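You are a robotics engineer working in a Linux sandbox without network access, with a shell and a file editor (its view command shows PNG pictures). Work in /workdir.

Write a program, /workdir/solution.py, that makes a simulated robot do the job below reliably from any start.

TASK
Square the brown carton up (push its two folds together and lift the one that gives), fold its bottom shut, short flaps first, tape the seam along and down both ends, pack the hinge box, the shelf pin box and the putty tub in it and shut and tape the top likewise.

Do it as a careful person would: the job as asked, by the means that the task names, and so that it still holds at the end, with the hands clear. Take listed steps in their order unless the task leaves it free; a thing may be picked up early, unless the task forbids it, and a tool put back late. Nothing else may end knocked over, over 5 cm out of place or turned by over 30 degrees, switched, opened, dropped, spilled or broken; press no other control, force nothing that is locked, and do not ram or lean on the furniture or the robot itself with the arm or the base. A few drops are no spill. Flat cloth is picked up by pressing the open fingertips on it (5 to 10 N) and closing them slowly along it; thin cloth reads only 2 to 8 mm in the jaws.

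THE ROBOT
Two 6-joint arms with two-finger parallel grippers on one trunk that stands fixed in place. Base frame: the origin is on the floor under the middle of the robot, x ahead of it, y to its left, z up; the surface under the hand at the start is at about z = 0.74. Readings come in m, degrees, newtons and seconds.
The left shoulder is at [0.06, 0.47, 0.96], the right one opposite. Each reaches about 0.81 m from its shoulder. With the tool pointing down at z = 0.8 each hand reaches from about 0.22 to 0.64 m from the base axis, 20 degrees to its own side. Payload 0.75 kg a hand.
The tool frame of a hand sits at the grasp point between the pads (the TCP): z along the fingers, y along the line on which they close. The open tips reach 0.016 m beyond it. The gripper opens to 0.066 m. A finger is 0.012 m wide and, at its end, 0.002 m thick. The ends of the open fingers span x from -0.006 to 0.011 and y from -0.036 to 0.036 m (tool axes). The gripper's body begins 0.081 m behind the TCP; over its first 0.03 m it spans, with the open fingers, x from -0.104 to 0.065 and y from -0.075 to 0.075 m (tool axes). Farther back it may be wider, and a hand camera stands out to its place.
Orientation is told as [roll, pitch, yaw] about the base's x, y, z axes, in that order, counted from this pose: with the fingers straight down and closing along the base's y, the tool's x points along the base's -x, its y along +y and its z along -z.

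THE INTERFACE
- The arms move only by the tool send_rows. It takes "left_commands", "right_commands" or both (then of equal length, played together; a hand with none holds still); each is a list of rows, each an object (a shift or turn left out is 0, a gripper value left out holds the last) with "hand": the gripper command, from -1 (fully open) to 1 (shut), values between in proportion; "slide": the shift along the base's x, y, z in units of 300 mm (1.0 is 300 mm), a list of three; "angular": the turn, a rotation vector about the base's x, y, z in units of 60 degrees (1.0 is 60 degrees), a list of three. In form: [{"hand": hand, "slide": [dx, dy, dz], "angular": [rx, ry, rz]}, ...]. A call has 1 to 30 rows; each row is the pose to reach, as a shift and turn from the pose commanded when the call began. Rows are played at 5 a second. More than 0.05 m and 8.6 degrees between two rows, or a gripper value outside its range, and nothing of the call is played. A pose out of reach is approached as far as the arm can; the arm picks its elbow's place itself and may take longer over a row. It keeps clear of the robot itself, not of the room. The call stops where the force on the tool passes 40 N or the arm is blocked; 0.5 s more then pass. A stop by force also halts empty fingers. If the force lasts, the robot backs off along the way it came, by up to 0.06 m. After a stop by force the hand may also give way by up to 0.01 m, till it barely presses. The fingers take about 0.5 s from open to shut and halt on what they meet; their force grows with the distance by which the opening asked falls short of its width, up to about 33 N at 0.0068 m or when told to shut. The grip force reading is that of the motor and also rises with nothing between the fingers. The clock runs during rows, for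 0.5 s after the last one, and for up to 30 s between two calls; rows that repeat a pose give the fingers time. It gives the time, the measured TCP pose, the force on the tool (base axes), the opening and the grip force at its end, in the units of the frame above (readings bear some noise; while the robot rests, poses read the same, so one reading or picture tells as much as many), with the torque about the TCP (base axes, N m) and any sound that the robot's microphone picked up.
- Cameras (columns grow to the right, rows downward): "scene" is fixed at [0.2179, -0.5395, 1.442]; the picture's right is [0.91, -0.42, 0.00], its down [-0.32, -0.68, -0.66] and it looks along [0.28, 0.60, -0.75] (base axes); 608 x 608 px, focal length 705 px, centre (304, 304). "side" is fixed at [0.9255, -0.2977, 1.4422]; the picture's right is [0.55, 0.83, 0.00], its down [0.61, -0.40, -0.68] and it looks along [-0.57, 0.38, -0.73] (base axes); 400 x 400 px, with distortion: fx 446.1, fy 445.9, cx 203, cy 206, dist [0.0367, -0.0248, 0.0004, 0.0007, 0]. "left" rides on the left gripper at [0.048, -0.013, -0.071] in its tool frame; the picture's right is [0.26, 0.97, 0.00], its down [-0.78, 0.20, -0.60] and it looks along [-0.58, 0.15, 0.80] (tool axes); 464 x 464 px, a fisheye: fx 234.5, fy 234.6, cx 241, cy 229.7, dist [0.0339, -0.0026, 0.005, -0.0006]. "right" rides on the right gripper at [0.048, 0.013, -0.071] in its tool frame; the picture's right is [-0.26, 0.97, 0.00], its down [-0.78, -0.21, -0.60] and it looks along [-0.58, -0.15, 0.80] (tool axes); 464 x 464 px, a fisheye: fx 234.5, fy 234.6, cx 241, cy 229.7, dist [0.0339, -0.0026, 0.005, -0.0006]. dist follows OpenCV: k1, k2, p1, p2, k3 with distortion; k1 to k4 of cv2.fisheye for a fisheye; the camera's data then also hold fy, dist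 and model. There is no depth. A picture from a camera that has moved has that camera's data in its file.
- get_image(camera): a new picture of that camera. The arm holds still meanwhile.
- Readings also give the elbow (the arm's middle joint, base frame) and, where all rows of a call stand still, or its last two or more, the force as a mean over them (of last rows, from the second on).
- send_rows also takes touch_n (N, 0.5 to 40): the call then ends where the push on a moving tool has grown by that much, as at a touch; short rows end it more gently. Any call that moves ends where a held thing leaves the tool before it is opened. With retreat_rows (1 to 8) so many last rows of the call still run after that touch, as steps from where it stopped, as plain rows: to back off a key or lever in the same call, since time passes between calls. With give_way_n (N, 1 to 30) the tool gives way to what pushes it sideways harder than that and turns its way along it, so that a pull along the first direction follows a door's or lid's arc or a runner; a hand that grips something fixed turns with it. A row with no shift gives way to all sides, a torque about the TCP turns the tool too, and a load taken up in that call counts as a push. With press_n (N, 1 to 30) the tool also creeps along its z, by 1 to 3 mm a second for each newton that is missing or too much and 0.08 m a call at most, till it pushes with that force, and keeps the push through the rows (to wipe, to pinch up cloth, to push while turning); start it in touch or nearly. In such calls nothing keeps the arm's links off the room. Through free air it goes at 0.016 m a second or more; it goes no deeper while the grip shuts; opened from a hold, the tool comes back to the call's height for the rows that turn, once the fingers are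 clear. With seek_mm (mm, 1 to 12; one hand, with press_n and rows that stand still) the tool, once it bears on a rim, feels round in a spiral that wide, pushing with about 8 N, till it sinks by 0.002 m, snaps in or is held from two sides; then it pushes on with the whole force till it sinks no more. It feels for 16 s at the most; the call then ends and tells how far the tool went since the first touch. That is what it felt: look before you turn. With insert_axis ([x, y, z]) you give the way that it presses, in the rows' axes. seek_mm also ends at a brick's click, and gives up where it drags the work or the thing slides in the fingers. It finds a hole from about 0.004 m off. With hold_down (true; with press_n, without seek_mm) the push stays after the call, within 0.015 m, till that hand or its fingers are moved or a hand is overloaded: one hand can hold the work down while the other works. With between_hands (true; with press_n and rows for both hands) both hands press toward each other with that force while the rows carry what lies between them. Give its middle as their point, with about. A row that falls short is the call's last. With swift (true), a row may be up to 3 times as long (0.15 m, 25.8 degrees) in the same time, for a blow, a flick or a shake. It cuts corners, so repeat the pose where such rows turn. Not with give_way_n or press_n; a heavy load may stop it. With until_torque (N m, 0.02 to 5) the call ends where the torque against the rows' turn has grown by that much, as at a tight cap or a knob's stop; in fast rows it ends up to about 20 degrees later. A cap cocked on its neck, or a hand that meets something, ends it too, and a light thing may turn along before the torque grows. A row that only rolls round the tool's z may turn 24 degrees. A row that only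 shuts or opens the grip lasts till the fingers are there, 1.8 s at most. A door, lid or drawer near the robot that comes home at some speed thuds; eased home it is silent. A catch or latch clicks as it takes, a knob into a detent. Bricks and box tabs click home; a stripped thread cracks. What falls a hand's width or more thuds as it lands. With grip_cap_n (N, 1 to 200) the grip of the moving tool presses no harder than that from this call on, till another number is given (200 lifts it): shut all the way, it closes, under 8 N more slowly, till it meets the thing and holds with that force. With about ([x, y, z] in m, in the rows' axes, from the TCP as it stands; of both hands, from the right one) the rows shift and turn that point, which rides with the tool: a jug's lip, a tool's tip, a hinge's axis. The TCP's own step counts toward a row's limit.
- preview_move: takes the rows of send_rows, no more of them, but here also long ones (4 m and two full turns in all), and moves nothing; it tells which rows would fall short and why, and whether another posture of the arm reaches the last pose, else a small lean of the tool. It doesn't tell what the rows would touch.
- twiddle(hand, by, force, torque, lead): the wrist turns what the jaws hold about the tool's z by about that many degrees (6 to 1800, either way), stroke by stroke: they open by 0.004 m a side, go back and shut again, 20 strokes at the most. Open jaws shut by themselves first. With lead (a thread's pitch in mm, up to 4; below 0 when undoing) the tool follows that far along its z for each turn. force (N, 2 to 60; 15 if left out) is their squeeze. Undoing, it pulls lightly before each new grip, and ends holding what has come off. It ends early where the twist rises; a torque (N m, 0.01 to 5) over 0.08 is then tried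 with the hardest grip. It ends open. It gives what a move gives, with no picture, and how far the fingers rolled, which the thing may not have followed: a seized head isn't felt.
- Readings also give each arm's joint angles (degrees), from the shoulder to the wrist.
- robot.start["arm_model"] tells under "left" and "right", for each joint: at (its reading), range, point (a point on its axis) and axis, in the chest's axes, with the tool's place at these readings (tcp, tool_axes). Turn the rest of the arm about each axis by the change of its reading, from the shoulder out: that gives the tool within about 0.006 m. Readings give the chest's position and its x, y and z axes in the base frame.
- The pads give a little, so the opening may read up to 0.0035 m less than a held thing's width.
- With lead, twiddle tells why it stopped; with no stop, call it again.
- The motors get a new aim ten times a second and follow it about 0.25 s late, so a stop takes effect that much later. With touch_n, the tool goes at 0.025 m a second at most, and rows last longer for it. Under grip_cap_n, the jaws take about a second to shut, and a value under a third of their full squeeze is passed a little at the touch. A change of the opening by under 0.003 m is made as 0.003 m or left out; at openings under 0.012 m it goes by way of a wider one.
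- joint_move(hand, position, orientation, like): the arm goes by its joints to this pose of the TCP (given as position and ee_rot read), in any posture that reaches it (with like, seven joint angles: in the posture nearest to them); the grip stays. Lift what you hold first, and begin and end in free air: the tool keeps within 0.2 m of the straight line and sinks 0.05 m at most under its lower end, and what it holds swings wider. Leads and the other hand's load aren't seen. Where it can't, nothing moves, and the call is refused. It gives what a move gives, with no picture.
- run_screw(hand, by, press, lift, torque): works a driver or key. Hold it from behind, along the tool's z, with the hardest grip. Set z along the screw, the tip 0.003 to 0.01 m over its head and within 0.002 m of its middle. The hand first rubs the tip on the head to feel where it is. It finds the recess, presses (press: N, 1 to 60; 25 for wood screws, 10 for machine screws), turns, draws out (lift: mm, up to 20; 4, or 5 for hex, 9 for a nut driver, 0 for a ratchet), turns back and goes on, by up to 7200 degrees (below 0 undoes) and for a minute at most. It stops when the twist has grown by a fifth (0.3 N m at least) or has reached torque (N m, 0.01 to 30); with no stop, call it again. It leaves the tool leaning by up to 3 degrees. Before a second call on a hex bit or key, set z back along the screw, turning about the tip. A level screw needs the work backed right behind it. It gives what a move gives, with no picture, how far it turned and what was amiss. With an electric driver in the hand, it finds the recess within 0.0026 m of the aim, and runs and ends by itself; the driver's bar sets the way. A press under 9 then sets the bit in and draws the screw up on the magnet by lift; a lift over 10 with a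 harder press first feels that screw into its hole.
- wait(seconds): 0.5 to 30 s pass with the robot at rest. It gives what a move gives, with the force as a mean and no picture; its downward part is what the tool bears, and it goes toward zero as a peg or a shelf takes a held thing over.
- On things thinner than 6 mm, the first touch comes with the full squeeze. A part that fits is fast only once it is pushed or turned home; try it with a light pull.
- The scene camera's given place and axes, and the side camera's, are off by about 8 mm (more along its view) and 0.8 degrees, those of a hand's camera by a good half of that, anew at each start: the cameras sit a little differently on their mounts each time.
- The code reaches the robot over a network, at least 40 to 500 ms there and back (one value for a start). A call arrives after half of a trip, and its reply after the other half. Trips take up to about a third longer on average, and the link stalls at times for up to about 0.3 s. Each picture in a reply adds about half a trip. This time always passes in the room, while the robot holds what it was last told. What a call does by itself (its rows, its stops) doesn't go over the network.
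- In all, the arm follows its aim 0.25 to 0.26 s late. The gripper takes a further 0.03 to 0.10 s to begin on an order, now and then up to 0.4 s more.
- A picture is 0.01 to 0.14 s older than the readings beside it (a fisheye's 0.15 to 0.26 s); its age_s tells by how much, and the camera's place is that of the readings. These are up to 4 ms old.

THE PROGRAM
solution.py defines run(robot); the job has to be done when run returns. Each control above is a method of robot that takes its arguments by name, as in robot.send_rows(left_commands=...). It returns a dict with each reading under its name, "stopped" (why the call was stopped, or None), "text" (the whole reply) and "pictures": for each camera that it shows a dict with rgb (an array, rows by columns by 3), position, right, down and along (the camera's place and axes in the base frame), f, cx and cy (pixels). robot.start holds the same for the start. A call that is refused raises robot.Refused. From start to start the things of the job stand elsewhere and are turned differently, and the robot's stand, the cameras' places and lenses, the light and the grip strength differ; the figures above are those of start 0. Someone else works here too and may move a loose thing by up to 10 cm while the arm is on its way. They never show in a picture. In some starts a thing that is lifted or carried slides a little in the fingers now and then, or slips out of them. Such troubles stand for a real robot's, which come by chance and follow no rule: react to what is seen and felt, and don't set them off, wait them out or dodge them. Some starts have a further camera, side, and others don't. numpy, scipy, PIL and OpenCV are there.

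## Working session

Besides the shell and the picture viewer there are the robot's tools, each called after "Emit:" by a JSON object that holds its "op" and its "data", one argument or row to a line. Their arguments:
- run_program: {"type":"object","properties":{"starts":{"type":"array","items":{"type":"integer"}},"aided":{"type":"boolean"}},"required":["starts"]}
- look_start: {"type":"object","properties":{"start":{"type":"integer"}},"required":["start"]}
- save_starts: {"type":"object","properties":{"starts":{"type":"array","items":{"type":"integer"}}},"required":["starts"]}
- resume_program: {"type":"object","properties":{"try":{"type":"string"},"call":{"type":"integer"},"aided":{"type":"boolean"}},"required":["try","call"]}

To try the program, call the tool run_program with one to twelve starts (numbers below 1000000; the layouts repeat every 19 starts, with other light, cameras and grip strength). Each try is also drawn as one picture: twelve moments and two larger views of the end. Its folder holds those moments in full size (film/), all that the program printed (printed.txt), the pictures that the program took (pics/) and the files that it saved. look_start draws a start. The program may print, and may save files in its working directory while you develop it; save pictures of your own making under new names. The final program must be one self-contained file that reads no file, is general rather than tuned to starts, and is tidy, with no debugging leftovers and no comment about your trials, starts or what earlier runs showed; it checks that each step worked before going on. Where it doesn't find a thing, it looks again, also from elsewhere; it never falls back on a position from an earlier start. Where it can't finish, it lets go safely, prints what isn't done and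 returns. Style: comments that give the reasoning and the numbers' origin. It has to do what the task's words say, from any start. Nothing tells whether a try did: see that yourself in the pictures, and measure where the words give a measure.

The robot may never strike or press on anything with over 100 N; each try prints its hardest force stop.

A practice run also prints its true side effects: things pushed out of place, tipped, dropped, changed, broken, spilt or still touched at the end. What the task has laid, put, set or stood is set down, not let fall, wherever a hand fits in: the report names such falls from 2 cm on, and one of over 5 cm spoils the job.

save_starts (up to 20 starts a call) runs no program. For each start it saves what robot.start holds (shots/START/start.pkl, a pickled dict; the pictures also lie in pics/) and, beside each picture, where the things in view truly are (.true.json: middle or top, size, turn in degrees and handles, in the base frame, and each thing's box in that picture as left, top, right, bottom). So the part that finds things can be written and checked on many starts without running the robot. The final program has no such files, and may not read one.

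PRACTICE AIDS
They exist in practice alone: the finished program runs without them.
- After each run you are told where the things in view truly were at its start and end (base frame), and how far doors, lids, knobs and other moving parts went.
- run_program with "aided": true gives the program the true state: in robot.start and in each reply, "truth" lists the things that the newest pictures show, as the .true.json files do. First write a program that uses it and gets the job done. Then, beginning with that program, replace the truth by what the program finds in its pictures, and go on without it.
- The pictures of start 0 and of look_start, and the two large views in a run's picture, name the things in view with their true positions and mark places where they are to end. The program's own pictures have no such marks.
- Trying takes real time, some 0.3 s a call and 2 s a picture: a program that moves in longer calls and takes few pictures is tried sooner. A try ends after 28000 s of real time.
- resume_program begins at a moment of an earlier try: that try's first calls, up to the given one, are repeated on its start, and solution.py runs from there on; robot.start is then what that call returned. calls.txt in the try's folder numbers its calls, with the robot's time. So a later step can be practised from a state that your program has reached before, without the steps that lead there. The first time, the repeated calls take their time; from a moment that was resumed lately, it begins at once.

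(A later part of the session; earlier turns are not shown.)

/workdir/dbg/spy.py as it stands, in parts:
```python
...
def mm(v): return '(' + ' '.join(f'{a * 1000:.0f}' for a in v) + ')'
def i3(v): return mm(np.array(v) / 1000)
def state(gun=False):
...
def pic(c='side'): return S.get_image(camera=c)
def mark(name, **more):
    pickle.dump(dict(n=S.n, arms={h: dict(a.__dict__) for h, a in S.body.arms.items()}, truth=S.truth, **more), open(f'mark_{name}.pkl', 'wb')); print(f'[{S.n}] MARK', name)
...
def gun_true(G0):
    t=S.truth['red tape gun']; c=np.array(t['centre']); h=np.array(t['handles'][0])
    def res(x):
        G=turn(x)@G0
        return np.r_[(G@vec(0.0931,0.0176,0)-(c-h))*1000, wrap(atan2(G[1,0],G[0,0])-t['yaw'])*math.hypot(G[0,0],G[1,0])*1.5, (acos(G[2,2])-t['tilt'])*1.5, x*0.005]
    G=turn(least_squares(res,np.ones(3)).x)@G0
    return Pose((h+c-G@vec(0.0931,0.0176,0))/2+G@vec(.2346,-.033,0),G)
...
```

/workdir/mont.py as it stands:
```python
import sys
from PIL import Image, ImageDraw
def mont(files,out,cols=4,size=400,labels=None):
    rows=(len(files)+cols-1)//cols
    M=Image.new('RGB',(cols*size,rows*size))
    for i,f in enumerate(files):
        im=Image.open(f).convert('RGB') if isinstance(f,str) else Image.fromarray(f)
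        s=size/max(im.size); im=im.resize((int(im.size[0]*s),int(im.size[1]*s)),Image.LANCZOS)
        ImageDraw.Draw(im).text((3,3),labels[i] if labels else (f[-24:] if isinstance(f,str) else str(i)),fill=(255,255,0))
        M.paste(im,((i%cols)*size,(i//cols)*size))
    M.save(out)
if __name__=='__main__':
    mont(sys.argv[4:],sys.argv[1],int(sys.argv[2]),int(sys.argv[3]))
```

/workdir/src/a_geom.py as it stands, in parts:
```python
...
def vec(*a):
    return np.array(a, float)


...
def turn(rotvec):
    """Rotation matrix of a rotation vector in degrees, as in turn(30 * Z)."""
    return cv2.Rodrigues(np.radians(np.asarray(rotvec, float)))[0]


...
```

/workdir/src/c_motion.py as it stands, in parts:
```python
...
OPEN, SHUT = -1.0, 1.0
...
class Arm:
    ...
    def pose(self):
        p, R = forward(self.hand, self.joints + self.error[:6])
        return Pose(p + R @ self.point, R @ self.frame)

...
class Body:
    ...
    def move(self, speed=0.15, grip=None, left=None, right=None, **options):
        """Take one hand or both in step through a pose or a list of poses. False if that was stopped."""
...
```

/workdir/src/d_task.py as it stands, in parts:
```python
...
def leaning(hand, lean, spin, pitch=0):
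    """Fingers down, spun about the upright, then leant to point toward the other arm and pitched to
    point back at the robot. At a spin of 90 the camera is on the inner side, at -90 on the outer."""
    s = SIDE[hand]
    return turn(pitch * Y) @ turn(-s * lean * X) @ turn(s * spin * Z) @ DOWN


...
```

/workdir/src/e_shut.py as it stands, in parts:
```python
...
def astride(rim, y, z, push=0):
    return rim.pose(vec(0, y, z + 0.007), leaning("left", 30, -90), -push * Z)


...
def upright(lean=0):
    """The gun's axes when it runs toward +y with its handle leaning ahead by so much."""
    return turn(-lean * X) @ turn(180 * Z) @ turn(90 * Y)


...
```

```bash
cd /workdir; cat src/d_task.py src/e_shut.py
```

```text
# ---------------------------------------------------------------- first look
def leaning(hand, lean, spin, pitch=0):
    """Fingers down, spun about the upright, then leant to point toward the other arm and pitched to
    point back at the robot. At a spin of 90 the camera is on the inner side, at -90 on the outer."""
    s = SIDE[hand]
    return turn(pitch * Y) @ turn(-s * lean * X) @ turn(s * spin * Z) @ DOWN


# Fingertip x, y (own side), z, then lean, spin and pitch: postures as unlike as those of the job,
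# all with the marked-out work place in the part of the picture that the fingers leave free.
SURVEY = [(0.36, 0.15, 0.97, 10, 0, 0), (0.36, 0.13, 0.95, 30, 60, 0), (0.38, 0.16, 0.95, 15, -80, 0),
          (0.42, 0.20, 0.91, 55, -40, 15), (0.33, 0.20, 0.91, 60, 10, -25)]


def survey(body):
    """Find the flat carton and, from its known size, both arms' errors."""
    views = []
    for x, y, z, *turns in SURVEY:
        poses = {hand: Pose(vec(x, SIDE[hand] * y, z), leaning(hand, *turns)) for hand in HANDS}
        if views:
            body.move(**poses)
        else:
            for hand in sorted(HANDS, key=lambda h: SIDE[h] * body.arms[h].pose.p[1]):
                body.jump(hand, poses[hand])
        body.read(body.robot.wait(seconds=0.5))
        views += [body.look(hand) for hand in HANDS]
    errors, flat, misfit = calibrate(views, rough_flat(views))
    for hand, arm in body.arms.items():
        arm.error = errors[hand]
        arm.aim = arm.pose
    return flat, views


# ---------------------------------------------------------------- squaring up
class Folds:
    """Poses of the shut fingertips on the two folds of the carton while it lies on a long wall."""

    def __init__(self, right_fold, yaw):
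        self.origin, self.R = vec(*right_fold[:2], TABLE + BOARD), turn(yaw * Z)

    def corner(self, hand, y, z, lean, squeeze=0, down=0):
        """The tips' leading corner, 9 mm off the tool's axis, at y, z from the right fold's crease."""
        R = self.R @ leaning(hand, lean, 90)
        return Pose(self.origin + self.R @ vec(0, y, z) - 0.009 * R[:, 0], R,
                    self.R @ vec(0, -SIDE[hand] * squeeze, -down))

    def lifter(self, angle, squeeze=0, down=0, y=0, z=0):
        return self.corner("left", LONG + SHORT * cos(angle) + y, SHORT * sin(angle) + z, 17, squeeze, down)

    def anvil(self, angle, squeeze=0, y=0, z=0):
        """Leans back as the wall rises, since the camera stands out 34 degrees from the fingers."""
        lean = np.interp(angle, (55, 88), (17, 38))
        return self.corner("right", y - 0.003 * sin(angle), z + 0.011 * sin(lean) - 0.002, lean, squeeze)


def square_up(body, flat):
    across = turn(flat[2] * Z) @ Y
    folds = Folds(vec(*flat[:2], 0) - FLAT_HALF * across, flat[2])
    start = folds.origin
    body.move(grip=SHUT, left=folds.lifter(2, y=0.04, z=0.06), right=folds.corner("right", -0.012, 0.07, 8))
    body.move(0.06, left=folds.lifter(2, y=0.04, z=0.003), right=folds.corner("right", -0.012, 0.003, 8))
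    body.settle(*HANDS)
    body.move(right=folds.corner("right", -0.008, 0, 8))
    folds.origin = start + 0.025 * across
    body.move(0.04, left=folds.lifter(2, y=0.004), right=folds.anvil(2))
    body.settle(*HANDS, within=0.001)
    forces = range(2, 27, 4)
    body.move(left=[folds.lifter(2, f) for f in forces], right=[folds.anvil(2, f) for f in forces])
    arc = (5, 26), (8, 24), (14, 18), (25, 10), (35, 7), (45, 5), (58, 4)
    body.move(0.03, left=[folds.lifter(*a) for a in arc], right=[folds.anvil(*a) for a in arc])
    st('popped')
    folds = Folds(vec(0.38, start[1] + 0.155), 0)
    body.move(0.06, left=folds.lifter(58, 4), right=folds.anvil(58, 4, z=0.002))
    body.move(0.04, left=[folds.lifter(a, 2, 2) for a in (73, 88)], right=[folds.anvil(a, 2) for a in (73, 88)])
    body.move(left=folds.lifter(90, 2, 12))
    body.move(right=[folds.corner("right", -0.06, 0.09, 38), folds.corner("right", -0.2, 0.16, 45)])
    body.move(0.06, left=[folds.lifter(a, 1, 10 if a < 115 else 5) for a in np.linspace(90, 132, 8)])
    st('bent')
    body.read(body.robot.wait(seconds=6))
    body.move(0.06, left=[folds.lifter(a, z=max(0, 100 - a) / 1000) for a in np.linspace(132, 65, 10)])
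    st('square')


# ---------------------------------------------------------------- turning over
def clasp(hand, middle, yaw, half_width, spin, squeeze=0):
    """Two open fingertips end-on against the wall that faces this arm: only their ends grip on card."""
    frame = turn(yaw * Z)
    inward = -SIDE[hand] * frame @ Y
    return Pose(middle - half_width * inward, frame @ leaning(hand, 90, spin), squeeze * inward)


def carry(body, stations, **options):
    return body.move(**{hand: [clasp(hand, *s) for s in stations] for hand in HANDS}, **options)


def stand_bottom_up(body, c, yaw, y):
    half = LONG / 2 + BOARD
    at = vec(*c, TABLE + BOARD + SHORT / 2 + 0.03)
    there = vec(0.38 - 0.03, y, TABLE + FLAP + HALF_HEIGHT)
    body.move(**{h: Pose(at + vec(0, SIDE[h] * 0.16, 0.10), leaning(h, 35, 0)) for h in HANDS}, grip=-0.4)
    carry(body, [(at + 0.05 * Z, yaw, half + 0.03, 0), (at, yaw, half + 0.015, 0)])
    body.settle(*HANDS)
    carry(body, [(at, yaw, half, 0, f) for f in (0, 4, 8)], speed=0.04)
    st('clasp'); pic()
    high = there + 0.04 * Z
    carry(body, [(at + 0.03 * Z, yaw, half, 0, 8), (high + 0.02 * Z, 0, half, 0, 8)], speed=0.1)
    st('high')
    carry(body, [(high, 0, half, -90, 8)])
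    st('turned'); pic()
    carry(body, [(there, 0, half, -90, 8)], speed=0.04)
    st('down')
    carry(body, [(there, 0, half, -90, 4), (there, 0, half, -90), (there + 0.01 * Z, 0, half + 0.04, -90)], speed=0.04)
    st('free')


# ---------------------------------------------------------------- folding
class Rim:
    """The standing carton's upper opening: origin in its middle at the long flaps' creases, y along the seam."""

    def __init__(self, middle, yaw):
        self.middle, self.yaw, self.R = middle, yaw, turn(yaw * Z)

    def pose(self, p, R, push=(0, 0, 0)):
        return Pose(self.middle + self.R @ p, self.R @ R, self.R @ push)


def at_long_flap(rim, hand, angle, push=0, off=0):
    """One fingertip braces the wall under the crease; the other sweeps the flap as the hand rolls about it."""
    s = SIDE[hand]
    along, out = vec(-s * sin(angle), 0, cos(angle)), vec(s * cos(angle), 0, sin(angle))
    brace = vec(s * (SHORT / 2 + BOARD + off), 0, np.interp(angle, (50, 90), (-0.009, 0.002)))
    R = turn(s * (90 - angle) * Y) @ leaning(hand, np.interp(angle, (30, 90), (50, 40 - 10 * s)), -90 * s)
    return rim.pose(brace + 0.034 * along + 0.007 * out, R, -push * out)


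def astride(rim, y, z, push=0):
    return rim.pose(vec(0, y, z + 0.007), leaning("left", 30, -90), -push * Z)


def fold_long_flaps(body, rim):
    ready = {hand: at_long_flap(rim, hand, 0, off=0.02) for hand in HANDS}
    body.move(grip=OPEN, **{hand: [pose._replace(p=pose.p + 0.12 * Z), pose] for hand, pose in ready.items()})
    body.settle(*HANDS)
    body.move(0.04, **{hand: [at_long_flap(rim, hand, a, min(a, 5)) for a in range(0, 91, 5)] for hand in HANDS})
    st('shut')
    body.read(body.robot.wait(seconds=5))
    body.move(0.06, **{hand: [at_long_flap(rim, hand, a, off=0.003) for a in range(90, 39, -10)] for hand in HANDS})
    body.move(**{hand: arm.aim._replace(p=arm.aim.p + 0.04 * Z + 0.03 * SIDE[hand] * rim.R @ X) for hand, arm in body.arms.items()})


# ---------------------------------------------------------------- the tape gun
ROLLER = vec(0.2346, -0.033, 0)


def upright(lean=0):
    """The gun's axes when it runs toward +y with its handle leaning ahead by so much."""
    return turn(-lean * X) @ turn(180 * Z) @ turn(90 * Y)


def take_gun(body, gun):
    R = gun.R @ turn(6 * X) @ turn(8 * Y) @ turn(180 * Z) @ DOWN
    p = gun.p + gun.R @ (vec(0.043, 0, -0.022) - ROLLER)
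    body.jump("right", Pose(p + 0.17 * Z, turn(10 * X) @ R), (-170, -60, 10))
    body.move(grip=-0.2, right=Pose(p - 0.07 * R[:, 2], R))
    body.settle("right")
    body.move(0.05, right=Pose(p, R))
    body.settle("right")
    body.grip("right", SHUT)
    body.right.steer(gun)
    yaw = atan2(gun.R[1, 0], gun.R[0, 0])
    body.move(0.08, right=[Pose(gun.p - 0.13 * k * X, turn((yaw - (110 + yaw) * k) * Z) @ turn(90 * k * Y), 1.5 * Z)
                           for k in np.linspace(0.1, 1, 10)])
```

```bash
cd /workdir; cat dbg/spy.py; cat ex/f8.py ex/f9.py ex/f10.py; cat mk.sh last.sh crop.py
```

```text
# ---- development only
import pickle, time, builtins, traceback
for _k, _v in list(globals().items()):
    if isinstance(_v, type) and _v.__module__ == __name__: _v.__module__ = 'builtins'; setattr(builtins, _k, _v)
np.set_printoptions(precision=3, suppress=True, linewidth=170)
class Spy:
    def __init__(s, robot):
        s.r = robot; s.start = robot.start; s.Refused = robot.Refused; s.n = 0; s.truth = {}; s.seen = set(); s.pics = []; s.calls = []; s.body = None; s.tag = ''; s.heard = []
        s.note(robot.start)
    def note(s, rep):
        T = {t['name'].replace('brown carton ', ''): t for t in rep.get('truth') or []}
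        if T: s.truth.update(T); s.seen = set(T)
    def __getattr__(s, name):
        def f(**kw):
            rep = getattr(s.r, name)(**kw); s.n += 1; s.note(rep)
            if rep.get('stopped') and 'touch_n' not in kw: print(f'[{s.n}] STOP', rep['stopped'])
            if rep.get('heard'): s.heard.append(rep['heard'])
            for k in rep:
                if k not in s.start and k not in ('taken', 'stops so far', 'heard') and not k.startswith('stopped') and 'mean force' not in k and 'joints allow' not in k: print(f'[{s.n}] KEY', k, ':', rep[k])
            if name == 'get_image':
                c = kw['camera']; a = s.body.arms.get(c)
                s.pics.append(dict(n=s.n, tag=s.tag, cam=c, data=rep['pictures'][c], joints=a and a.joints, error=a and a.error, truth=dict(s.truth), seen=s.seen, width=a and a.width, poses={h: a.pose for h, a in s.body.arms.items()}))
            elif 'left_position' in rep:
                s.last = rep
                s.calls.append(dict(n=s.n, rep={k: v for k, v in rep.items() if k not in ('pictures', 'text')}, arms={h: dict(a.__dict__) for h, a in s.body.arms.items()}))
            return rep
        return f
def mm(v): return '(' + ' '.join(f'{a * 1000:.0f}' for a in v) + ')'
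def i3(v): return mm(np.array(v) / 1000)
def state(gun=False):
    T = {k: S.truth[k] for k in S.seen}; out = []
    for n, t in sorted(T.items(), key=lambda a: a[0].split()[::-1]):
        if 'flap' in n and min(abs(t['now']), abs(t['now'] - 91), abs(t['now'] - 96)) > 1.5: out.append(''.join(w[0] for w in n.split()[:2]).upper() + f"={t['now']:.0f}")
    w = [t['now'] if n != 'back wall' else 180 - t['now'] for n, t in T.items() if 'wall' in n]
    if w: out.append(f'W={w[0]:.0f}')
    for n, t in sorted(T.items()):
        if 'now' not in t and n not in ('hinge box', 'shelf pin box', 'putty tub', 'returns board', 'carton leaflet', 'inside') and (gun or n != 'red tape gun') and 'goal' not in n:
            out.append(f"{n[-6:]}{mm(t.get('centre', ()))} y{t.get('yaw')} t{t.get('tilt')}")
    return ' '.join(out)
def st(tag='', hs=HANDS, gun=False):
    print(f'[{S.n}]', tag, ' '.join(h[0].upper() + mm(a.pose[0]) + 'e' + mm(a.pose[0] - a.aim[0]) + 'F' + i3(a.force) for h, a in S.body.arms.items() if h in hs), state(gun))
def pic(c='side'): return S.get_image(camera=c)
def mark(name, **more):
    pickle.dump(dict(n=S.n, arms={h: dict(a.__dict__) for h, a in S.body.arms.items()}, truth=S.truth, **more), open(f'mark_{name}.pkl', 'wb')); print(f'[{S.n}] MARK', name)
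def run(robot):
    global S, M
    S = Spy(robot); b = S.body = Body(S); M = None
    if RESUME:
        M = pickle.loads(RESUME); S.n = M['n']; S.truth = {**M['truth'], **S.truth}
        for h in HANDS: b.arms[h].__dict__.update(M['arms'][h])
        b.read(robot.start)
    try: main(b)
    except Exception: print(traceback.format_exc()[-900:])
    finally:
        pickle.dump(S.pics, open('pics.pkl', 'wb')); pickle.dump(S.calls, open('calls.pkl', 'wb')); print(' ' * 3000)
def gun_true(G0):
    t=S.truth['red tape gun']; c=np.array(t['centre']); h=np.array(t['handles'][0])
    def res(x):
        G=turn(x)@G0
        return np.r_[(G@vec(0.0931,0.0176,0)-(c-h))*1000, wrap(atan2(G[1,0],G[0,0])-t['yaw'])*math.hypot(G[0,0],G[1,0])*1.5, (acos(G[2,2])-t['tilt'])*1.5, x*0.005]
    G=turn(least_squares(res,np.ones(3)).x)@G0
    return Pose((h+c-G@vec(0.0931,0.0176,0))/2+G@vec(.2346,-.033,0),G)
def gt(tag=''):
    a=S.body.right; g=gun_true(a.pose.R)
    print(f'[{S.n}]',tag,'roller',mm(g.p),'e',mm(g.p-a.aim.p),'slip',mm(g.p-a.pose.p),i3(turn_of(a.pose.R.T@g.R)),'F',i3(a.force),'w',a.width,'' if 'red tape gun' in S.seen else 'STALE','' if state()==S.__dict__.get('was') else state()); S.was=state()
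def carton_c(end='bottom'):
    T=S.truth; f,k=vec(*T[f'front {end} flap']['pivot']),vec(*T[f'back {end} flap']['pivot']); a=T[f'front {end} flap']['axis']
    return (f+k)/2, wrap(atan2(a[1],a[0]),180)
_cf = Arm.command_for
def _command_for(a, pose):
    q0 = a.goal; out = _cf(a, pose); q = a.goal
    bad = q[2] < 25 or (q < JOINT_MIN + 2).any() or (q > JOINT_MAX - 2).any() or (np.abs(q - q0).max() > 40 and S.n > 2)
    if bad and getattr(S, '__dict__').get('warned') != S.n: S.warned = S.n; print(f'[{S.n + 1}] LIMIT', a.hand, i3(q0), i3(q), mm(pose.p))
    return out
Arm.command_for = _command_for
def main(b):
    c=vec(.3855,.013,.9135)
    def P(h,d,z,w=.066,f=0,fz=0):
        s=SIDE[h]; return Pose(c+vec(.03,s*(.11-d+w/2),z),leaning(h,0,0,-15),vec(0,-s*f,-fz))
    def go(As,**o): return b.move(**{h:[P(h,*a) for a in As] for h in HANDS},**o)
    go([(-.03,.12),(-.025,.06)],grip=OPEN); b.settle(*HANDS)
    go([(-.005,.06),(0,.06,.066,3),(.03,.048,.066,3,2),(.042,.025,.066,2,4),(.045,0,.066,0,4)],speed=.05); st('90')
    go([(.045,-.035,.066,-2,3)],speed=.05); st('130'); pic()
    for w,hold in ((.031,5),(.024,5),(.016,5),(.016,20)):
        g=(.03-w)/.04
        go([(w-.0035,-.035,w,0,2)],grip=g); S.wait(seconds=hold); st((w,hold,b.left.width))
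        go([(.045,-.035)],grip=OPEN); go([(.045,.04)],speed=.05); st('rest',()); S.wait(seconds=10); st('rest',())
        if w==.024: pic()
        if hold<20: go([(.045,-.035,.066,-2,3)],speed=.05)
    pic(); mark('short')
def main(b):
    b.move(**{h:[Pose(vec(.41,SIDE[h]*.11,1.03),leaning(h,0,0,-15)),Pose(vec(.36,SIDE[h]*.22,1.05),leaning(h,30,90))] for h in HANDS},grip=-.2)
    c=carton_c()[0]*(1,1,0); c1=vec(.36,-.025,0)
    def G(a,z): return Pose(c+(c1-c)*a/40+turn(a*Z)@vec(-.0767,0,z),turn(a*Z)@leaning('right',25,90))
    b.move(right=[G(0,1.02)]); b.settle('right'); b.move(right=G(0,.94),speed=.06); b.grip('right',SHUT)
    b.move(right=[G(a,.955) for a in range(0,41,10)]); b.move(right=G(40,.94),speed=.04); b.grip('right',-.2); b.move(right=G(40,1.03)); st('free',())
    c,yaw=carton_c(); rim=Rim(c,wrap(yaw-90,180)); print(c,rim.yaw)
    b.move(**{h:[Pose(c+vec(0,SIDE[h]*.2,.15),leaning(h,50,90-SIDE[h]*sp)) for sp in (30,60)] for h in HANDS}); mark('yawed'); fold_long_flaps(b,rim); st('roof')
    b.move(right=[Pose(vec(.34,-.3,1.0),leaning('right',40,90))]); c,yaw=carton_c(); rim=Rim(c,wrap(yaw-90,180))
    b.move(left=astride(rim,0,.07)); b.settle('left'); b.move(.04,left=[astride(rim,0,.04),astride(rim,0,.002,14)]); st('held',['left']); mark('held')
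    if min(S.truth[k+' bottom flap']['now'] for k in ('front','back'))<80: return
    take_gun(b,gun_true(np.eye(3))); gt()
    b.move(right=[Pose(vec(.44,-.3,.86),b.right.aim.R,3*Z),Pose(vec(.47,-.2,.865),rim.R@upright(),3*Z)]); gt(); mark('gun')
    if b.right.width<.015: return
    c,yaw=carton_c(); rim=Rim(c+.002*Z,wrap(yaw-90,180)); b.right.steer(gun_true(b.right.pose.R))
    def P(y,z,fy=0,fz=0,lean=0): return rim.pose(vec(0,y,z),upright(lean),vec(0,fy,3-fz))
    b.move(right=P(-.145,-.055)); b.settle('right'); gt('ready'); mark('ready',rim=rim)
    b.move(right=[P(-.126,-.055),P(-.126,-.055,4)],speed=.03); gt('press'); pic()
    for z in (-.04,-.02,0):
        b.move(right=P(-.126,z,4),speed=.03); gt(z)
    pic()
    b.move(right=[P(-.111-.014*cos(a),.013*sin(a),4*cos(a),6*sin(a)) for a in (30,60,90)],speed=.03); gt('top')
    b.move(right=P(-.08,.012,0,7),speed=.03); gt('in'); pic(); mark('in',rim=rim); print(list(S.truth)[14:])
def main(b):
    rim=M['rim']
    def P(y,z,fy=0,fz=0,lean=0): return rim.pose(vec(0,y,z),upright(lean),vec(0,fy,3-fz))
    def g(tag):
        t=gun_true(b.right.pose.R); print(f'[{S.n}]',tag,mm(rim.R.T@(t.p-rim.middle)),'slip',mm(rim.R.T@(t.p-b.right.pose.p)),'F',i3(rim.R.T@b.right.force),S.heard,'' if state()==S.__dict__.get('was') else state()); S.was=state(); S.heard=[]
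    b.move(right=[P(-.135,-.065),P(-.126,-.065),P(-.126,-.065,8)],speed=.03); g('press')
    for z in (-.04,-.015,0): b.move(right=P(-.126,z,8,-2),speed=.03); g(z)
    for a in (30,60,90): b.move(right=P(-.112-.013*cos(a),.013*sin(a),8*cos(a)+2*sin(a),8*sin(a)-3*cos(a)),speed=.03); g(a)
    for y in (-.08,-.05): b.move(right=P(y,.012,1,8),speed=.03); g(y)
    pic(); mark('half',rim=rim)
    b.move(left=astride(rim,.085,0,12),right=P(.035,.012,1,8),speed=.03); g('both')
    side=lambda z,f=0: rim.pose(vec(.062,.04,z+.005),turn(-50*Z)@leaning('left',45,0),-f*Z)
    b.move(left=[astride(rim,.1,.03),side(.03)],grip=SHUT); b.move(left=side(0,15),speed=.04); g('side')
    for y in (.07,.105): b.move(right=P(y,.012,1,8,(y-.035)*400),speed=.03); g(y)
    pic(); mark('edge',rim=rim)
    for a in (60,30,0): b.move(right=P(.112+.013*cos(a),.012*sin(a),-8*cos(a)+2*sin(a),8*sin(a)+cos(a),48-a/5),speed=.03); g(a)
    for z in (-.025,-.05): b.move(right=P(.126,z,-8,1,48),speed=.03); g(z)
    pic(); mark('end',rim=rim)
    b.move(right=[P(.15,-.05,0,0,48)],speed=.03); g('off'); b.move(right=[P(.15,.08,0,0,20)],speed=.05); g('up'); pic()
#!/bin/bash
# ./mk.sh ex/eN.py [mark.pkl]
cd /workdir; (cat src/*.py dbg/spy.py; python3 -c "
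import sys
print('RESUME =', repr(open(sys.argv[1],'rb').read()) if len(sys.argv)>1 else None)" $2; cat $1) > solution.py; python3 -m py_compile solution.py
[ -n "$2" ] && python3 -c "from dev import *;print('call',pickle.load(open('$2','rb'))['n'])"; true
#!/bin/bash
# usage: last.sh cols size  -> prints the newest run's text and makes v/a.png of its pictures
cd /workdir; D=$(ls -d runs/* | tail -1); echo $D; grep -v '^ *$' $D/printed.txt | cut -c1-${3:-230}
F=$(ls $D/pics/*.png 2>/dev/null | grep -v "/000_" | tail -${4:-99}); [ -n "$F" ] && python3 mont.py v/a.png ${1:-4} ${2:-400} $F
import cv2,glob,sys,numpy as np
d=sorted(glob.glob('/workdir/runs/*'))[-1]; n,x,y,w=map(int,sys.argv[1:5]); cam=sys.argv[5] if len(sys.argv)>5 else 'side'
F=sorted(glob.glob(d+f'/pics/*{cam}.png'))[-n:]; s=400 if n<=4 else 330
I=[cv2.resize(cv2.imread(f)[y:y+w,x:x+w],(s,s),interpolation=cv2.INTER_CUBIC) for f in F]; c=min(4,len(I)); I+=[I[0]*0]*(-len(I)%c)
cv2.imwrite('/workdir/v/a.png',np.vstack([np.hstack(I[i:i+c]) for i in range(0,len(I),c)]))
```

```bash
cd /workdir; ./last.sh 4 400 230; for r in 032 033; do grep -v '^ *$' runs/${r}_start0/printed.txt | cut -c1-200; done; cat src/b_vision.py; cat dev.py
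```

```text
runs/034_start0
[156] press (2 -125 -69) slip (3 -2 -1) F (-1 -4 -0) [] W=88 carton(418 21 866) y131.0 t90
[157] -0.04 (6 -124 -45) slip (6 -3 -1) F (1 -4 -10) [] 
[158] -0.015 (6 -125 -21) slip (5 -4 -1) F (2 -5 -9) [] 
[159] 0 (5 -126 -6) slip (6 -6 -2) F (2 -4 -10) [] 
[160] 30 (7 -127 -5) slip (10 -8 -2) F (3 -4 -8) ['rip'] 
[161] 60 (5 -125 -6) slip (11 -6 -2) F (1 -4 -8) [] 
[162] 90 (6 -126 -8) slip (15 -8 -3) F (3 -3 -7) [] 
[163] -0.08 (8 -127 -7) slip (17 -15 -3) F (-5 -6 -3) [] 
[164] -0.05 (8 -125 -9) slip (14 -36 -4) F (-5 -8 -3) [] 
[165] MARK half
[166] both (27 -40 -8) slip (30 -39 -4) F (-5 -8 -3) [] BB=89 FB=89 W=87 carton(365 95 866) y136.0 t90
[168] side (110 21 15) slip (115 -16 17) F (-1 -2 -3) [] FB=73 BT=-2 FT=6 W=91 carton(329 194 866) y161.0 t90
[169] 0.07 (102 21 10) slip (100 -20 11) F (-8 -11 0) [] FB=73 BT=-5 FT=8 W=91 carton(330 196 866) y161.0 t90
[170] 0.105 (72 -21 29) slip (57 -49 17) F (-7 -17 2) ['snap'] FB=73 BT=-6 FT=10 W=91 carton(331 199 866) y161.0 t90
[171] MARK edge
[172] 60 (53 -40 53) slip (31 -62 36) F (-7 -20 5) [] FB=73 BT=-7 W=91 carton(331 200 865) y161.0 t90
[173] STOP stopped in row 1 (right hand): the arm was blocked; the commanded pose is now the measured one
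[173] 30 (56 -38 50) slip (34 -57 30) F (-2 -1 2) [] FB=73 BT=-5 W=91 carton(331 200 865) y161.0 t90
[174] 0 (16 80 9) slip (3 -15 -8) F (-6 -4 1) [] BB=87 FB=64 BT=-2 W=92 carton(330 204 866) y162.0 t90
[175] -0.025 (23 62 9) slip (11 -27 4) F (-1 0 7) [] BB=86 FB=64 BT=-2 W=92 carton(329 204 866) y162.0 t90
[176] -0.05 (30 46 8) slip (20 -37 19) F (0 1 7) [] BB=85 FB=63 BT=-2 W=92 carton(329 204 866) y162.0 t90
[177] MARK end
[178] off (9 90 10) slip (5 -46 30) F (-5 -8 4) [] BB=84 FB=63 BT=-2 FT=2 W=92 carton(329 204 866) y162.0 t90
[179] up (14 158 61) slip (11 -5 -18) F (1 3 -7) [] BB=82 FB=62 W=92 carton(329 203 866) y162.0 t90
[129] free  W=88 carton(423 20 866) y130.0 t90
[ 0.362 -0.027  0.917] 39.73230287195577
[130] MARK yawed
[136] shut L(405 8 926)e(9 7 0)F(-1 5 5) R(327 -56 924)e(-1 -0 -2)F(-4 -4 3) BB=88 FB=87 BT=4 W=88 carton(417 19 866) y131.0 t90
[139] roof L(437 36 974)e(2 2 -5)F(-0 0 -3) R(289 -90 978)e(-0 -2 -0)F(3 3 -1) BB=51 FB=50 BT=2 W=88 carton(418 20 866) y131.0 t90
[146] held L(358 -28 923)e(-0 0 -3)F(3 -4 14) BT=2 W=88 carton(418 21 866) y131.0 t90
[146] MARK held
[152]  roller (406 -351 766) e (3 2 -3) slip (7 4 -1) (4 2 1) F (2 1 -3) w 0.0217  BT=2 W=88 carton(418 21 866) y131.0 t90
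[153]  roller (476 -203 861) e (6 -3 -4) slip (7 -3 -1) (-2 1 1) F (-4 -2 -4) w 0.0217  W=88 carton(418 21 866) y131.0 t90
[153] MARK gun
[155] ready roller (454 -137 863) e (1 2 -1) slip (0 1 1) (1 -0 -0) F (-4 -2 -2) w 0.0217  W=88 carton(418 21 866) y131.0 t90
[155] MARK ready
[156] press roller (444 -120 863) e (3 4 -1) slip (3 3 -1) (4 0 -0) F (-2 -5 -2) w 0.0217  W=88 carton(418 21 866) y131.0 t90
[158] -0.04 roller (442 -121 874) e (1 3 -5) slip (3 3 -0) (4 0 -0) F (3 -1 -10) w 0.0217  W=88 carton(418 21 866) y131.0 t90
[159] -0.02 roller (440 -123 892) e (-1 1 -7) slip (2 2 -1) (2 0 -0) F (3 -0 -10) w 0.0217  W=88 carton(418 21 866) y131.0 t90
[160] 0 roller (440 -123 914) e (-1 1 -5) slip (1 1 -0) (2 -0 0) F (2 -0 -9) w 0.0217  W=88 carton(418 21 866) y131.0 t90
[162] top roller (438 -124 917) e (7 -11 -15) slip (3 3 -0) (4 0 -0) F (2 0 -8) w 0.0217  W=88 carton(418 21 866) y131.0 t90
[163] KEY heard : rip
[163] in roller (437 -122 921) e (26 -33 -10) slip (5 -3 -2) (1 0 2) F (-0 -8 0) w 0.0219  W=88 carton(418 21 866) y131.0 t90
[164] MARK in
['back bottom flap', 'red tape gun', 'carton leaflet', 'right wall', 'right bottom flap']
[157] (0, 8) roller (443 -121 862) e (2 2 -2) slip (4 -1 -1) (1 0 1) F (-1 -7 -2) w 0.0218  W=88 carton(418 21 866) y131.0 t90
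[158] KEY heard : rip
[158] up roller (447 -118 887) e (6 6 -2) slip (9 1 -1) (4 1 1) F (4 -2 -8) w 0.0218  
[159] off roller (463 -142 903) e (6 0 -6) slip (8 0 -2) (2 1 1) F (2 1 -10) w 0.0218  
[161] away roller (470 -147 942) e (7 2 -7) slip (9 2 -2) (4 1 1) F (2 3 -8) w 0.0218  
# ---------------------------------------------------------------- pictures
class View:
    """One picture of a hand's fisheye camera, with the joint readings it was taken at."""

    def __init__(self, hand, data, joints, error):
        self.hand, self.joints = hand, joints
        self.focal, self.centre = vec(data["f"], data["fy"]), vec(data["cx"], data["cy"]) - 0.5
        self.lens = np.r_[np.asarray(data["dist"], float)[::-1], 1.0]
        u, _, vt = np.linalg.svd(np.stack([data["right"], data["down"], data["along"]], 1))
        p, R = forward(hand, joints)
        self.mount = R.T @ (np.asarray(data["position"]) - p), R.T @ u @ vt
        self.place(error)
        self.rgb = self.balanced(np.asarray(data["rgb"], np.float32))

    def place(self, error):
        """error: six joint offsets, then the mount's turn (degrees) and shift (mm)."""
        p, R = forward(self.hand, self.joints + error[:6])
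        self.p = p + R @ (self.mount[0] + error[9:] / 1000)
        self.R = R @ turn(error[6:9]) @ self.mount[1]

    def balanced(self, rgb):
        """Scale the colours so that the grey table reads 1, 1, 1 in any light and camera."""
        spots = np.stack(np.meshgrid(np.arange(0.21, 0.62, 0.01), np.arange(-0.5, 0.5, 0.01), [TABLE]), -1)
        uv = self.pixel(spots.reshape(-1, 3))
        seen = sample(rgb, uv[self.inside(uv)])
        seen = seen[seen.max(1) > 0.4 * np.percentile(rgb.max(2), 90)]
        seen = seen[np.ptp(seen, axis=1) < 0.22 * seen.max(1)]
        return rgb / (np.median(seen, 0) if len(seen) > 30 else np.percentile(rgb, 75)).astype(np.float32)

    def pixel(self, points):
        c = (points - self.p) @ self.R
        r = np.hypot(c[..., 0], c[..., 1]) + 1e-12
        angle = np.minimum(np.arctan2(r, c[..., 2]), 1.9)
        return c[..., :2] * (angle * np.polyval(self.lens, angle**2) / r)[..., None] * self.focal + self.centre

    def ray(self, uv):
        xy = (uv - self.centre) / self.focal
        r = np.linalg.norm(xy, axis=-1, keepdims=True) + 1e-12
        angle = r
        for _ in range(10):
            angle = r / np.polyval(self.lens, angle**2)
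        return np.concatenate([xy * np.sin(angle) / r, np.cos(angle)], -1) @ self.R.T

    def inside(self, uv, margin=3):
        """Within the 464 px picture and the lens's circle of light."""
        lit = np.linalg.norm((uv - self.centre) / self.focal, axis=-1) < 1.1
        return lit & (uv > margin).all(-1) & (uv < 463 - margin).all(-1)


def sample(image, uv):
    """The image's values at pixel places of any shape."""
    flat = uv.reshape(-1, 2).astype(np.float32)
    rows = np.resize(flat, (len(flat) // 1000 + 1, 1000, 2))       # cv2 limits a map's width
    out = cv2.remap(image, rows, None, cv2.INTER_LINEAR)
    return out.reshape(-1, *image.shape[2:])[:len(flat)].reshape(*uv.shape[:-1], *image.shape[2:])


def warmth(rgb):
    """About 0 on the table, 0.3 on card, over 0.45 on tape; shade changes it little."""
    return (rgb[..., 0] - rgb[..., 2]) / (rgb[..., 0] + rgb[..., 2] + 0.1)


# ---------------------------------------------------------------- the flat carton
LONG, SHORT, BOARD = 0.22, 0.15, 0.0035      # walls between their creases; the card's thickness
HALF_HEIGHT, FLAP = 0.051, 0.076             # long walls; the short ones are a card's thickness lower
FLAT_HALF = (LONG + SHORT) / 2


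def flat_outline():
    """Points and outward normals on the flat carton's upper rim, about its middle (folds at -y, +y)."""
    slot = SHORT - FLAT_HALF
    rim = []
    for y in np.linspace(-0.175, 0.175, 30):
        if abs(y - slot) > 0.01:
            rim += [(s * (HALF_HEIGHT + FLAP - BOARD * (y < slot)), y, s, 0) for s in (1, -1)]
    for x in np.linspace(-0.115, 0.115, 24):
        if abs(abs(x) - HALF_HEIGHT) > 0.007:
            rim += [(x, s * (FLAT_HALF - 0.003 * (abs(x) > HALF_HEIGHT)), 0, s) for s in (1, -1)]
    rim = np.array(rim)
    # The upper layer gapes by 2 degrees from the right fold to the slot and lies level from there.
    z = TABLE + 2 * BOARD + sin(2) * np.minimum(rim[:, 1] + FLAT_HALF, SHORT)
    return np.c_[rim[:, :2], z], np.c_[rim[:, 2:], 0 * z]


def rough_flat(views):
    """x, y, yaw of the biggest brown patch on the table, or None if it isn't the carton's size."""
    step = 0.004
    grid = np.stack(np.meshgrid(np.arange(0.17, 0.64, step), np.arange(-0.4, 0.4, step), [TABLE + 0.01]), -1)[:, :, 0]
    votes = 0
    for view in views:
        uv = view.pixel(grid)
        rgb = sample(view.rgb, uv)
        brown = (warmth(rgb) > 0.11) & (warmth(rgb) < 0.42)
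        votes = votes + view.inside(uv) * (rgb.max(-1) > 0.55) * (2.0 * brown - 1)
    mask = cv2.morphologyEx(np.uint8(cv2.blur(votes, (5, 5)) > 0), cv2.MORPH_OPEN,
                            cv2.getStructuringElement(cv2.MORPH_ELLIPSE, (35, 35)))
    patches = cv2.findContours(mask, cv2.RETR_EXTERNAL, cv2.CHAIN_APPROX_NONE)[0]
    if not patches:
        return None
    middle, size, yaw = cv2.minAreaRect(max(patches, key=cv2.contourArea))
    if abs(max(size) * step - 2 * FLAT_HALF) > 0.05 or abs(min(size) * step - 2 * (HALF_HEIGHT + FLAP)) > 0.05:
        return None
    return np.r_[grid[0, 0, :2] + step * vec(*middle), wrap(yaw + 90 * (size[0] > size[1]), 180)]


def outline_marks(view, points, normals, reach):
    """Where, within reach px across each rim point, brown gives way to table: (kept, pixel, normal)."""
    uv = view.pixel(points)
    along = unit(view.pixel(points + 0.001 * np.cross(Z, normals)) - uv)
    out = along[:, ::-1] * (1, -1)
    out *= np.sign(np.sum(out * (view.pixel(points + 0.001 * normals) - uv), 1))[:, None]
    steps = np.arange(-reach - 8, reach + 8.1, 0.5)
    line = uv[:, None] + steps[:, None] * out[:, None]
    rgb = sample(view.rgb, line)
    kernel = np.r_[np.arange(1, 7), 0, -np.arange(6, 0, -1)] / 21
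    drop = cv2.filter2D(np.clip(warmth(rgb) / 0.3, 0, 1), -1, kernel[None])
    best = 16 + np.argmax(drop[:, 16:-16] - 0.2 * np.abs(steps[16:-16]) / reach, 1)
    rows = np.arange(len(uv))
    # Something black beyond the edge is a finger or an arm in front of the carton.
    kept = (drop[rows, best] > 0.3) & (rgb[rows, best + 14].max(1) > 0.55) & view.inside(line[rows, best], 6)
    return kept, line[rows, best][kept], out[kept]


def fingertip_marks(views):
    """Both open fingertips of one hand: (points in the tool frame, the pixels that show them)."""
    view = views[0]
    view.place(np.zeros(12))
    p, R = forward(view.hand, view.joints)
    # Only the fingers are black in every picture.
    black = np.max([cv2.blur(v.rgb.max(2), (3, 3)) for v in views], 0) < 0.55
    black = np.argwhere(black)[:, ::-1]
    points, found = FINGERTIPS * (1, SIDE[view.hand], 1), []
    for point in points:
        uv = view.pixel(p + R @ point)
        close = black[np.linalg.norm(black - uv, axis=1) < 45]
        ahead = close @ unit(uv - view.pixel(p + R @ (point - 0.02 * Z)))
        found.append(close[ahead > ahead.max() - 12].mean(0) if len(close) else uv)
    return points, np.array(found)


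# Middle of the last 12 px of each open finger's outline in the left hand's tool frame.
FINGERTIPS = np.array([(0.0054, -0.0358, 0.012), (0.0053, 0.0327, 0.010)])
# Expected sizes of the joints' offsets (the tool is "2 to 6 degrees" off) and of the mount's errors.
ERROR_SPREAD = vec(1.5, 1.5, 1.5, 2.5, 2.5, 2.5, 0.4, 0.4, 0.4, 3, 3, 3)


def calibrate(views, flat):
    """Both arms' errors and the flat carton's x, y, yaw, such that its rim fits in all pictures."""
    points, normals = flat_outline()
    by_hand = [[view for view in views if view.hand == hand] for hand in HANDS]
    fingers = [(own[0], *fingertip_marks(own)) for own in by_hand]

    def placed(x):
        errors = {"left": x[3:15], "right": x[15:]}
        for view in views:
            view.place(errors[view.hand])
        R = turn(x[2] * Z)
        return errors, points @ R.T + vec(x[0], x[1], 0) / 1000, normals @ R.T

    def misfit(x):
        errors, rim, _ = placed(x)
        across = [np.sum((view.pixel(rim[kept]) - uv) * out, 1) for view, (kept, uv, out) in zip(views, marks)]
        for view, tips, uv in fingers:
            p, R = forward(view.hand, view.joints + errors[view.hand][:6])
            across += [(view.pixel(p + tips @ R.T) - uv).ravel() / 4] * 24     # trusted to about 1 px
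        return np.concatenate(across + [x[3:] / np.tile(ERROR_SPREAD, 2)] * 4)

    x = np.r_[flat * (1000, 1000, 1), np.zeros(24)]
    for reach in (28, 16, 8, 4, 3):
        _, rim, outward = placed(x)
        marks = [outline_marks(view, rim, outward, reach) for view in views]
        fit = least_squares(misfit, x, loss="soft_l1", f_scale=reach / 4, max_nfev=8)
        x = fit.x
    return placed(x)[0], x[:3] / (1000, 1000, 1), np.median(np.abs(fit.fun))


import glob,pickle,sys,time
for f in sorted(glob.glob('/workdir/src/*.py')): exec(compile(open(f).read(),f,'exec'))
import builtins
for _k, _v in list(globals().items()):
    if isinstance(_v, type) and _v.__module__ == __name__: _v.__module__ = 'builtins'; setattr(builtins, _k, _v)
np.set_printoptions(precision=2,suppress=True,linewidth=170)
def rpy2R(rpy): return Rotation.from_euler('xyz', rpy, degrees=True).as_matrix() @ DOWN
def img(v): return np.ascontiguousarray(np.clip(v.rgb*140,0,255).astype(np.uint8)[...,::-1])
def tile(ims,cols,f='/workdir/v/a.png',s=1):
    ims=list(ims)+[ims[0]*0]*(-len(ims)%cols)
    m=np.vstack([np.hstack(ims[i:i+cols]) for i in range(0,len(ims),cols)]); cv2.imwrite(f,cv2.resize(m,None,fx=s,fy=s,interpolation=cv2.INTER_AREA))
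def path_q(hand, poses, q0=None):
    q = vec(40,0,90,0,80,30) if q0 is None else q0; out=[]; far=0
    P=[poses[0]]
    for a,b in zip(poses,poses[1:]): P+=between(a,b,max(1,int(max(np.linalg.norm(turn_of(b.R@a.R.T))/2,np.linalg.norm(a.p-b.p)/.01))))
    for p in P:
        q=inverse(hand,p.p-TIP*p.R[:,2],p.R,q); out.append(q); far=max(far,np.linalg.norm(forward(hand,q)[0]-(p.p-TIP*p.R[:,2])))
    return np.array(out),far
def show_q(tag,hand,poses,q0=None):
    Q,far=path_q(hand,poses,q0)
    print(tag,hand[0],'start',Q[0].round(),'end',Q[-1].round(),'margin',np.minimum(Q-JOINT_MIN,JOINT_MAX-Q).min(0).round(),'min|q6|',np.abs(Q[:,4]).min().round(),'step',np.abs(np.diff(Q,axis=0)).max().round(),'FAR' if far>1e-4 else '')
    return Q[-1]
```

View /workdir/start0/pics/000_scene.png

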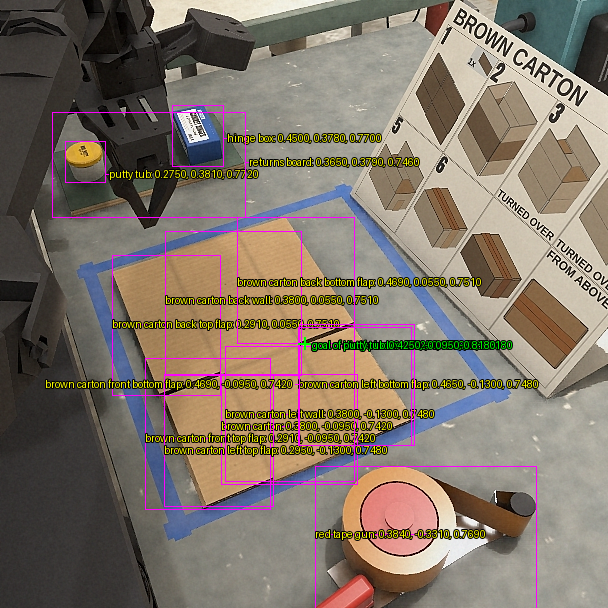

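```bash
cd /workdir
cat > ex/f10.py <<'E'
def main(b):
    rim=M['rim']
    def P(y,z,fy=0,fz=0,lean=0): return rim.pose(vec(0,y,z),upright(lean),vec(0,fy,3-fz))
    def g(tag):
        t=gun_true(b.right.pose.R); print(f'[{S.n}]',tag,mm(rim.R.T@(t.p-rim.middle)),'slip',mm(rim.R.T@(t.p-b.right.pose.p)),'F',i3(rim.R.T@b.right.force),S.heard,'' if state()==S.__dict__.get('was') else state()); S.was=state(); S.heard=[]
    b.move(right=[P(-.135,-.065),P(-.126,-.065),P(-.126,-.065,8)],speed=.03); g('press')
    for z in (-.04,-.015,0,.012): b.move(right=P(-.126,z,8,-2),speed=.03); g(z)
    pic()
    b.move(right=P(-.105,.014,3,0),speed=.03); g('over')
    b.move(right=P(-.10,.012,3,10),speed=.03); g('down')
    for y in (-.08,-.05): b.move(right=P(y,.012,2,10),speed=.03); g(y)
    pic(); mark('half',rim=rim)
    side=lambda z,f=0: rim.pose(vec(.062,.04,z+.005),turn(-50*Z)@leaning('left',45,0),-f*Z)
    b.move(left=[astride(rim,0,.01),astride(rim,.03,.05)]); g('left off'); pic()
    b.move(left=[side(.04)],grip=SHUT); b.move(left=side(0,15),speed=.04); g('side')
    for y in (-.01,.03,.07,.105): b.move(right=P(y,.012,2,10,max(0,y-.035)*400),speed=.03); g(y)
    pic(); mark('edge',rim=rim)
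E
./mk.sh ex/f10.py runs/032_start0/mark_ready.pkl
```

```text
call 155
```

Emit:
{"op": "resume_program", "data": {
  "try": "032_start0",
  "call": 155,
  "aided": true
}}

```text
start 0: the program ran to its end; ended at 529 s after 12 calls; force stops 0; side effects: return carton back bottom is still touched; return carton front bottom is still touched; carton tape gun is still touched; picture: runs/035_start0/film.png
truly, at the start (base frame, m): brown carton middle [0.38, -0.095, 0.742], turned 90.0 degrees; hinge box middle [0.45, 0.378, 0.77], turned -94.0 degrees; brown carton inside top [0.425, -0.095, 0.818], turned 90.0 degrees; shelf pin box middle [0.36, 0.38, 0.767], turned -86.0 degrees; putty tub middle [0.275, 0.381, 0.772], turned -91.0 degrees; brown carton front top flap middle [0.291, -0.095, 0.742], turned to 0.0 degrees (shut 90.0, open 0.0); brown carton back top flap middle [0.291, 0.055, 0.751], turned to 0.0 degrees (shut 90.0, open 0.0); brown carton left top flap middle [0.295, -0.13, 0.748], turned to 0.0 degrees (shut 90.0, open 0.0); brown carton back wall middle [0.38, 0.055, 0.751], turned to 178.0 degrees (shut 90.0, open 0.0); brown carton left wall middle [0.38, -0.13, 0.748], turned to 2.0 degrees (shut 90.0, open 0.0); returns board middle [0.365, 0.379, 0.746], turned -91.0 degrees; brown carton right top flap middle [0.295, 0.09, 0.744], turned to -0.0 degrees (shut 90.0, open 0.0); brown carton left bottom flap middle [0.465, -0.13, 0.748], turned to 0.0 degrees (shut 90.0, open 0.0); brown carton front bottom flap middle [0.469, -0.095, 0.742], turned to 0.0 degrees (shut 90.0, open 0.0); brown carton back bottom flap middle [0.469, 0.055, 0.751], turned to 0.0 degrees (shut 90.0, open 0.0); red tape gun middle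 [0.384, -0.331, 0.769], turned 11.0 degrees
truly, at the end (base frame, m): brown carton middle [0.418, 0.021, 0.866], turned 131.0 degrees; hinge box middle [0.45, 0.378, 0.77], turned -94.0 degrees; brown carton inside top [0.36, -0.029, 0.911], turned 131.0 degrees; shelf pin box middle [0.36, 0.38, 0.767], turned -86.0 degrees; putty tub middle [0.275, 0.381, 0.772], turned -91.0 degrees; brown carton front bottom flap middle [0.389, -0.004, 0.917], turned to 90.6 degrees (shut 90.0, open 0.0); brown carton back bottom flap middle [0.328, -0.052, 0.917], turned to 90.6 degrees (shut 90.0, open 0.0); brown carton right bottom flap middle [0.31, 0.027, 0.909], turned to 96.0 degrees (shut 90.0, open 0.0); red tape gun middle [0.423, -0.102, 1.069], turned 128.0 degrees; brown carton left bottom flap middle [0.408, -0.083, 0.909], turned to 96.3 degrees (shut 90.0, open 0.0); brown carton back wall middle [0.299, -0.077, 0.866], turned to 91.6 degrees (shut 90.0, open 0.0); brown carton left wall middle [0.432, -0.113, 0.866], turned to 88.4 degrees (shut 90.0, open 0.0); brown carton front top flap middle [0.418, 0.02, 0.778], turned to 1.1 degrees (shut 90.0, open 0.0); brown carton back top flap middle [0.3, -0.076, 0.778], turned to 1.5 degrees (shut 90.0, open 0.0); brown carton left top flap middle [0.432, -0.113, 0.782], turned to -0.0 degrees (shut 90.0, open 0.0); carton leaflet middle [0.735, -0.024, 0.873], turned -84.0 degrees
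truly, parts that move: brown carton front top flap turns from 90 (shut) to 0 (open) degrees: 0 at the start, 0 to 1.1 on the way, 1.1 at the end; brown carton back top flap turns from 90 (shut) to 0 (open) degrees: 0 at the start, 0 to 1.5 on the way, 1.5 at the end; brown carton left top flap turns from 90 (shut) to 0 (open) degrees: 0 at the start, 0 to 0 on the way, -0 at the end; brown carton back wall turns from 90 (shut) to 0 (open) degrees: 178 at the start, 91.6 to 178 on the way, 91.6 at the end; brown carton left wall turns from 90 (shut) to 0 (open) degrees: 2 at the start, 2 to 88.4 on the way, 88.4 at the end; brown carton right top flap turns from 90 (shut) to 0 (open) degrees: -0 at the start, -0 to -0 on the way, -0 at the end; brown carton left bottom flap turns from 90 (shut) to 0 (open) degrees: 0 at the start, 0 to 96.3 on the way, 96.3 at the end; brown carton front bottom flap turns from 90 (shut) to 0 (open) degrees: 0 at the start, 0 to 90.6 on the way, 90.6 at the end
```

```bash
cd /workdir; ./last.sh 4 400 230
```

```text
runs/035_start0
[156] press (2 -125 -69) slip (3 -2 -1) F (-1 -4 -0) [] W=88 carton(418 21 866) y131.0 t90
[157] -0.04 (7 -126 -46) slip (8 -5 -2) F (1 -4 -10) [] 
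[158] -0.015 (8 -125 -21) slip (8 -4 -2) F (2 -5 -9) [] 
[159] 0 (8 -125 -6) slip (8 -5 -2) F (2 -4 -10) [] 
[160] 0.012 (10 -100 12) slip (10 -5 -2) F (3 1 -7) ['rip'] 
[162] over (8 -96 12) slip (9 -5 -2) F (0 -1 -6) [] 
[163] down (10 -92 12) slip (11 -2 -1) F (1 -2 8) ['rip'] 
[164] -0.08 (4 -71 12) slip (5 2 1) F (-3 -2 6) ['rip'] 
[165] -0.05 (5 -41 12) slip (4 1 0) F (-3 -3 6) ['rip'] 
[166] MARK half
Traceback (most recent call last):
  File "solution.py", line 662, in run
    try: main(b)
         ~~~~^^^
  File "solution.py", line 700, in main
    b.move(left=[astride(rim,0,.01),astride(rim,.03,.05)]); g('left off'); pic()
    ~~~~~~^^^^^^^^^^^^^^^^^^^^^^^^^^^^^^^^^^^^^^^^^^^^^^^^
  File "solution.py", line 413, in move
    if self.read(self.robot.send_rows(**rows, **options))["stopped"]:
                 ~~~~~~~~~~~~~~~~~~~~^^^^^^^^^^^^^^^^^^^
  File "solution.py", line 625, in f
    rep = getattr(s.r, name)(**kw); s.n += 1; s.note(rep)
Refused: row 1 steps farther than a row can; nothing moved
```

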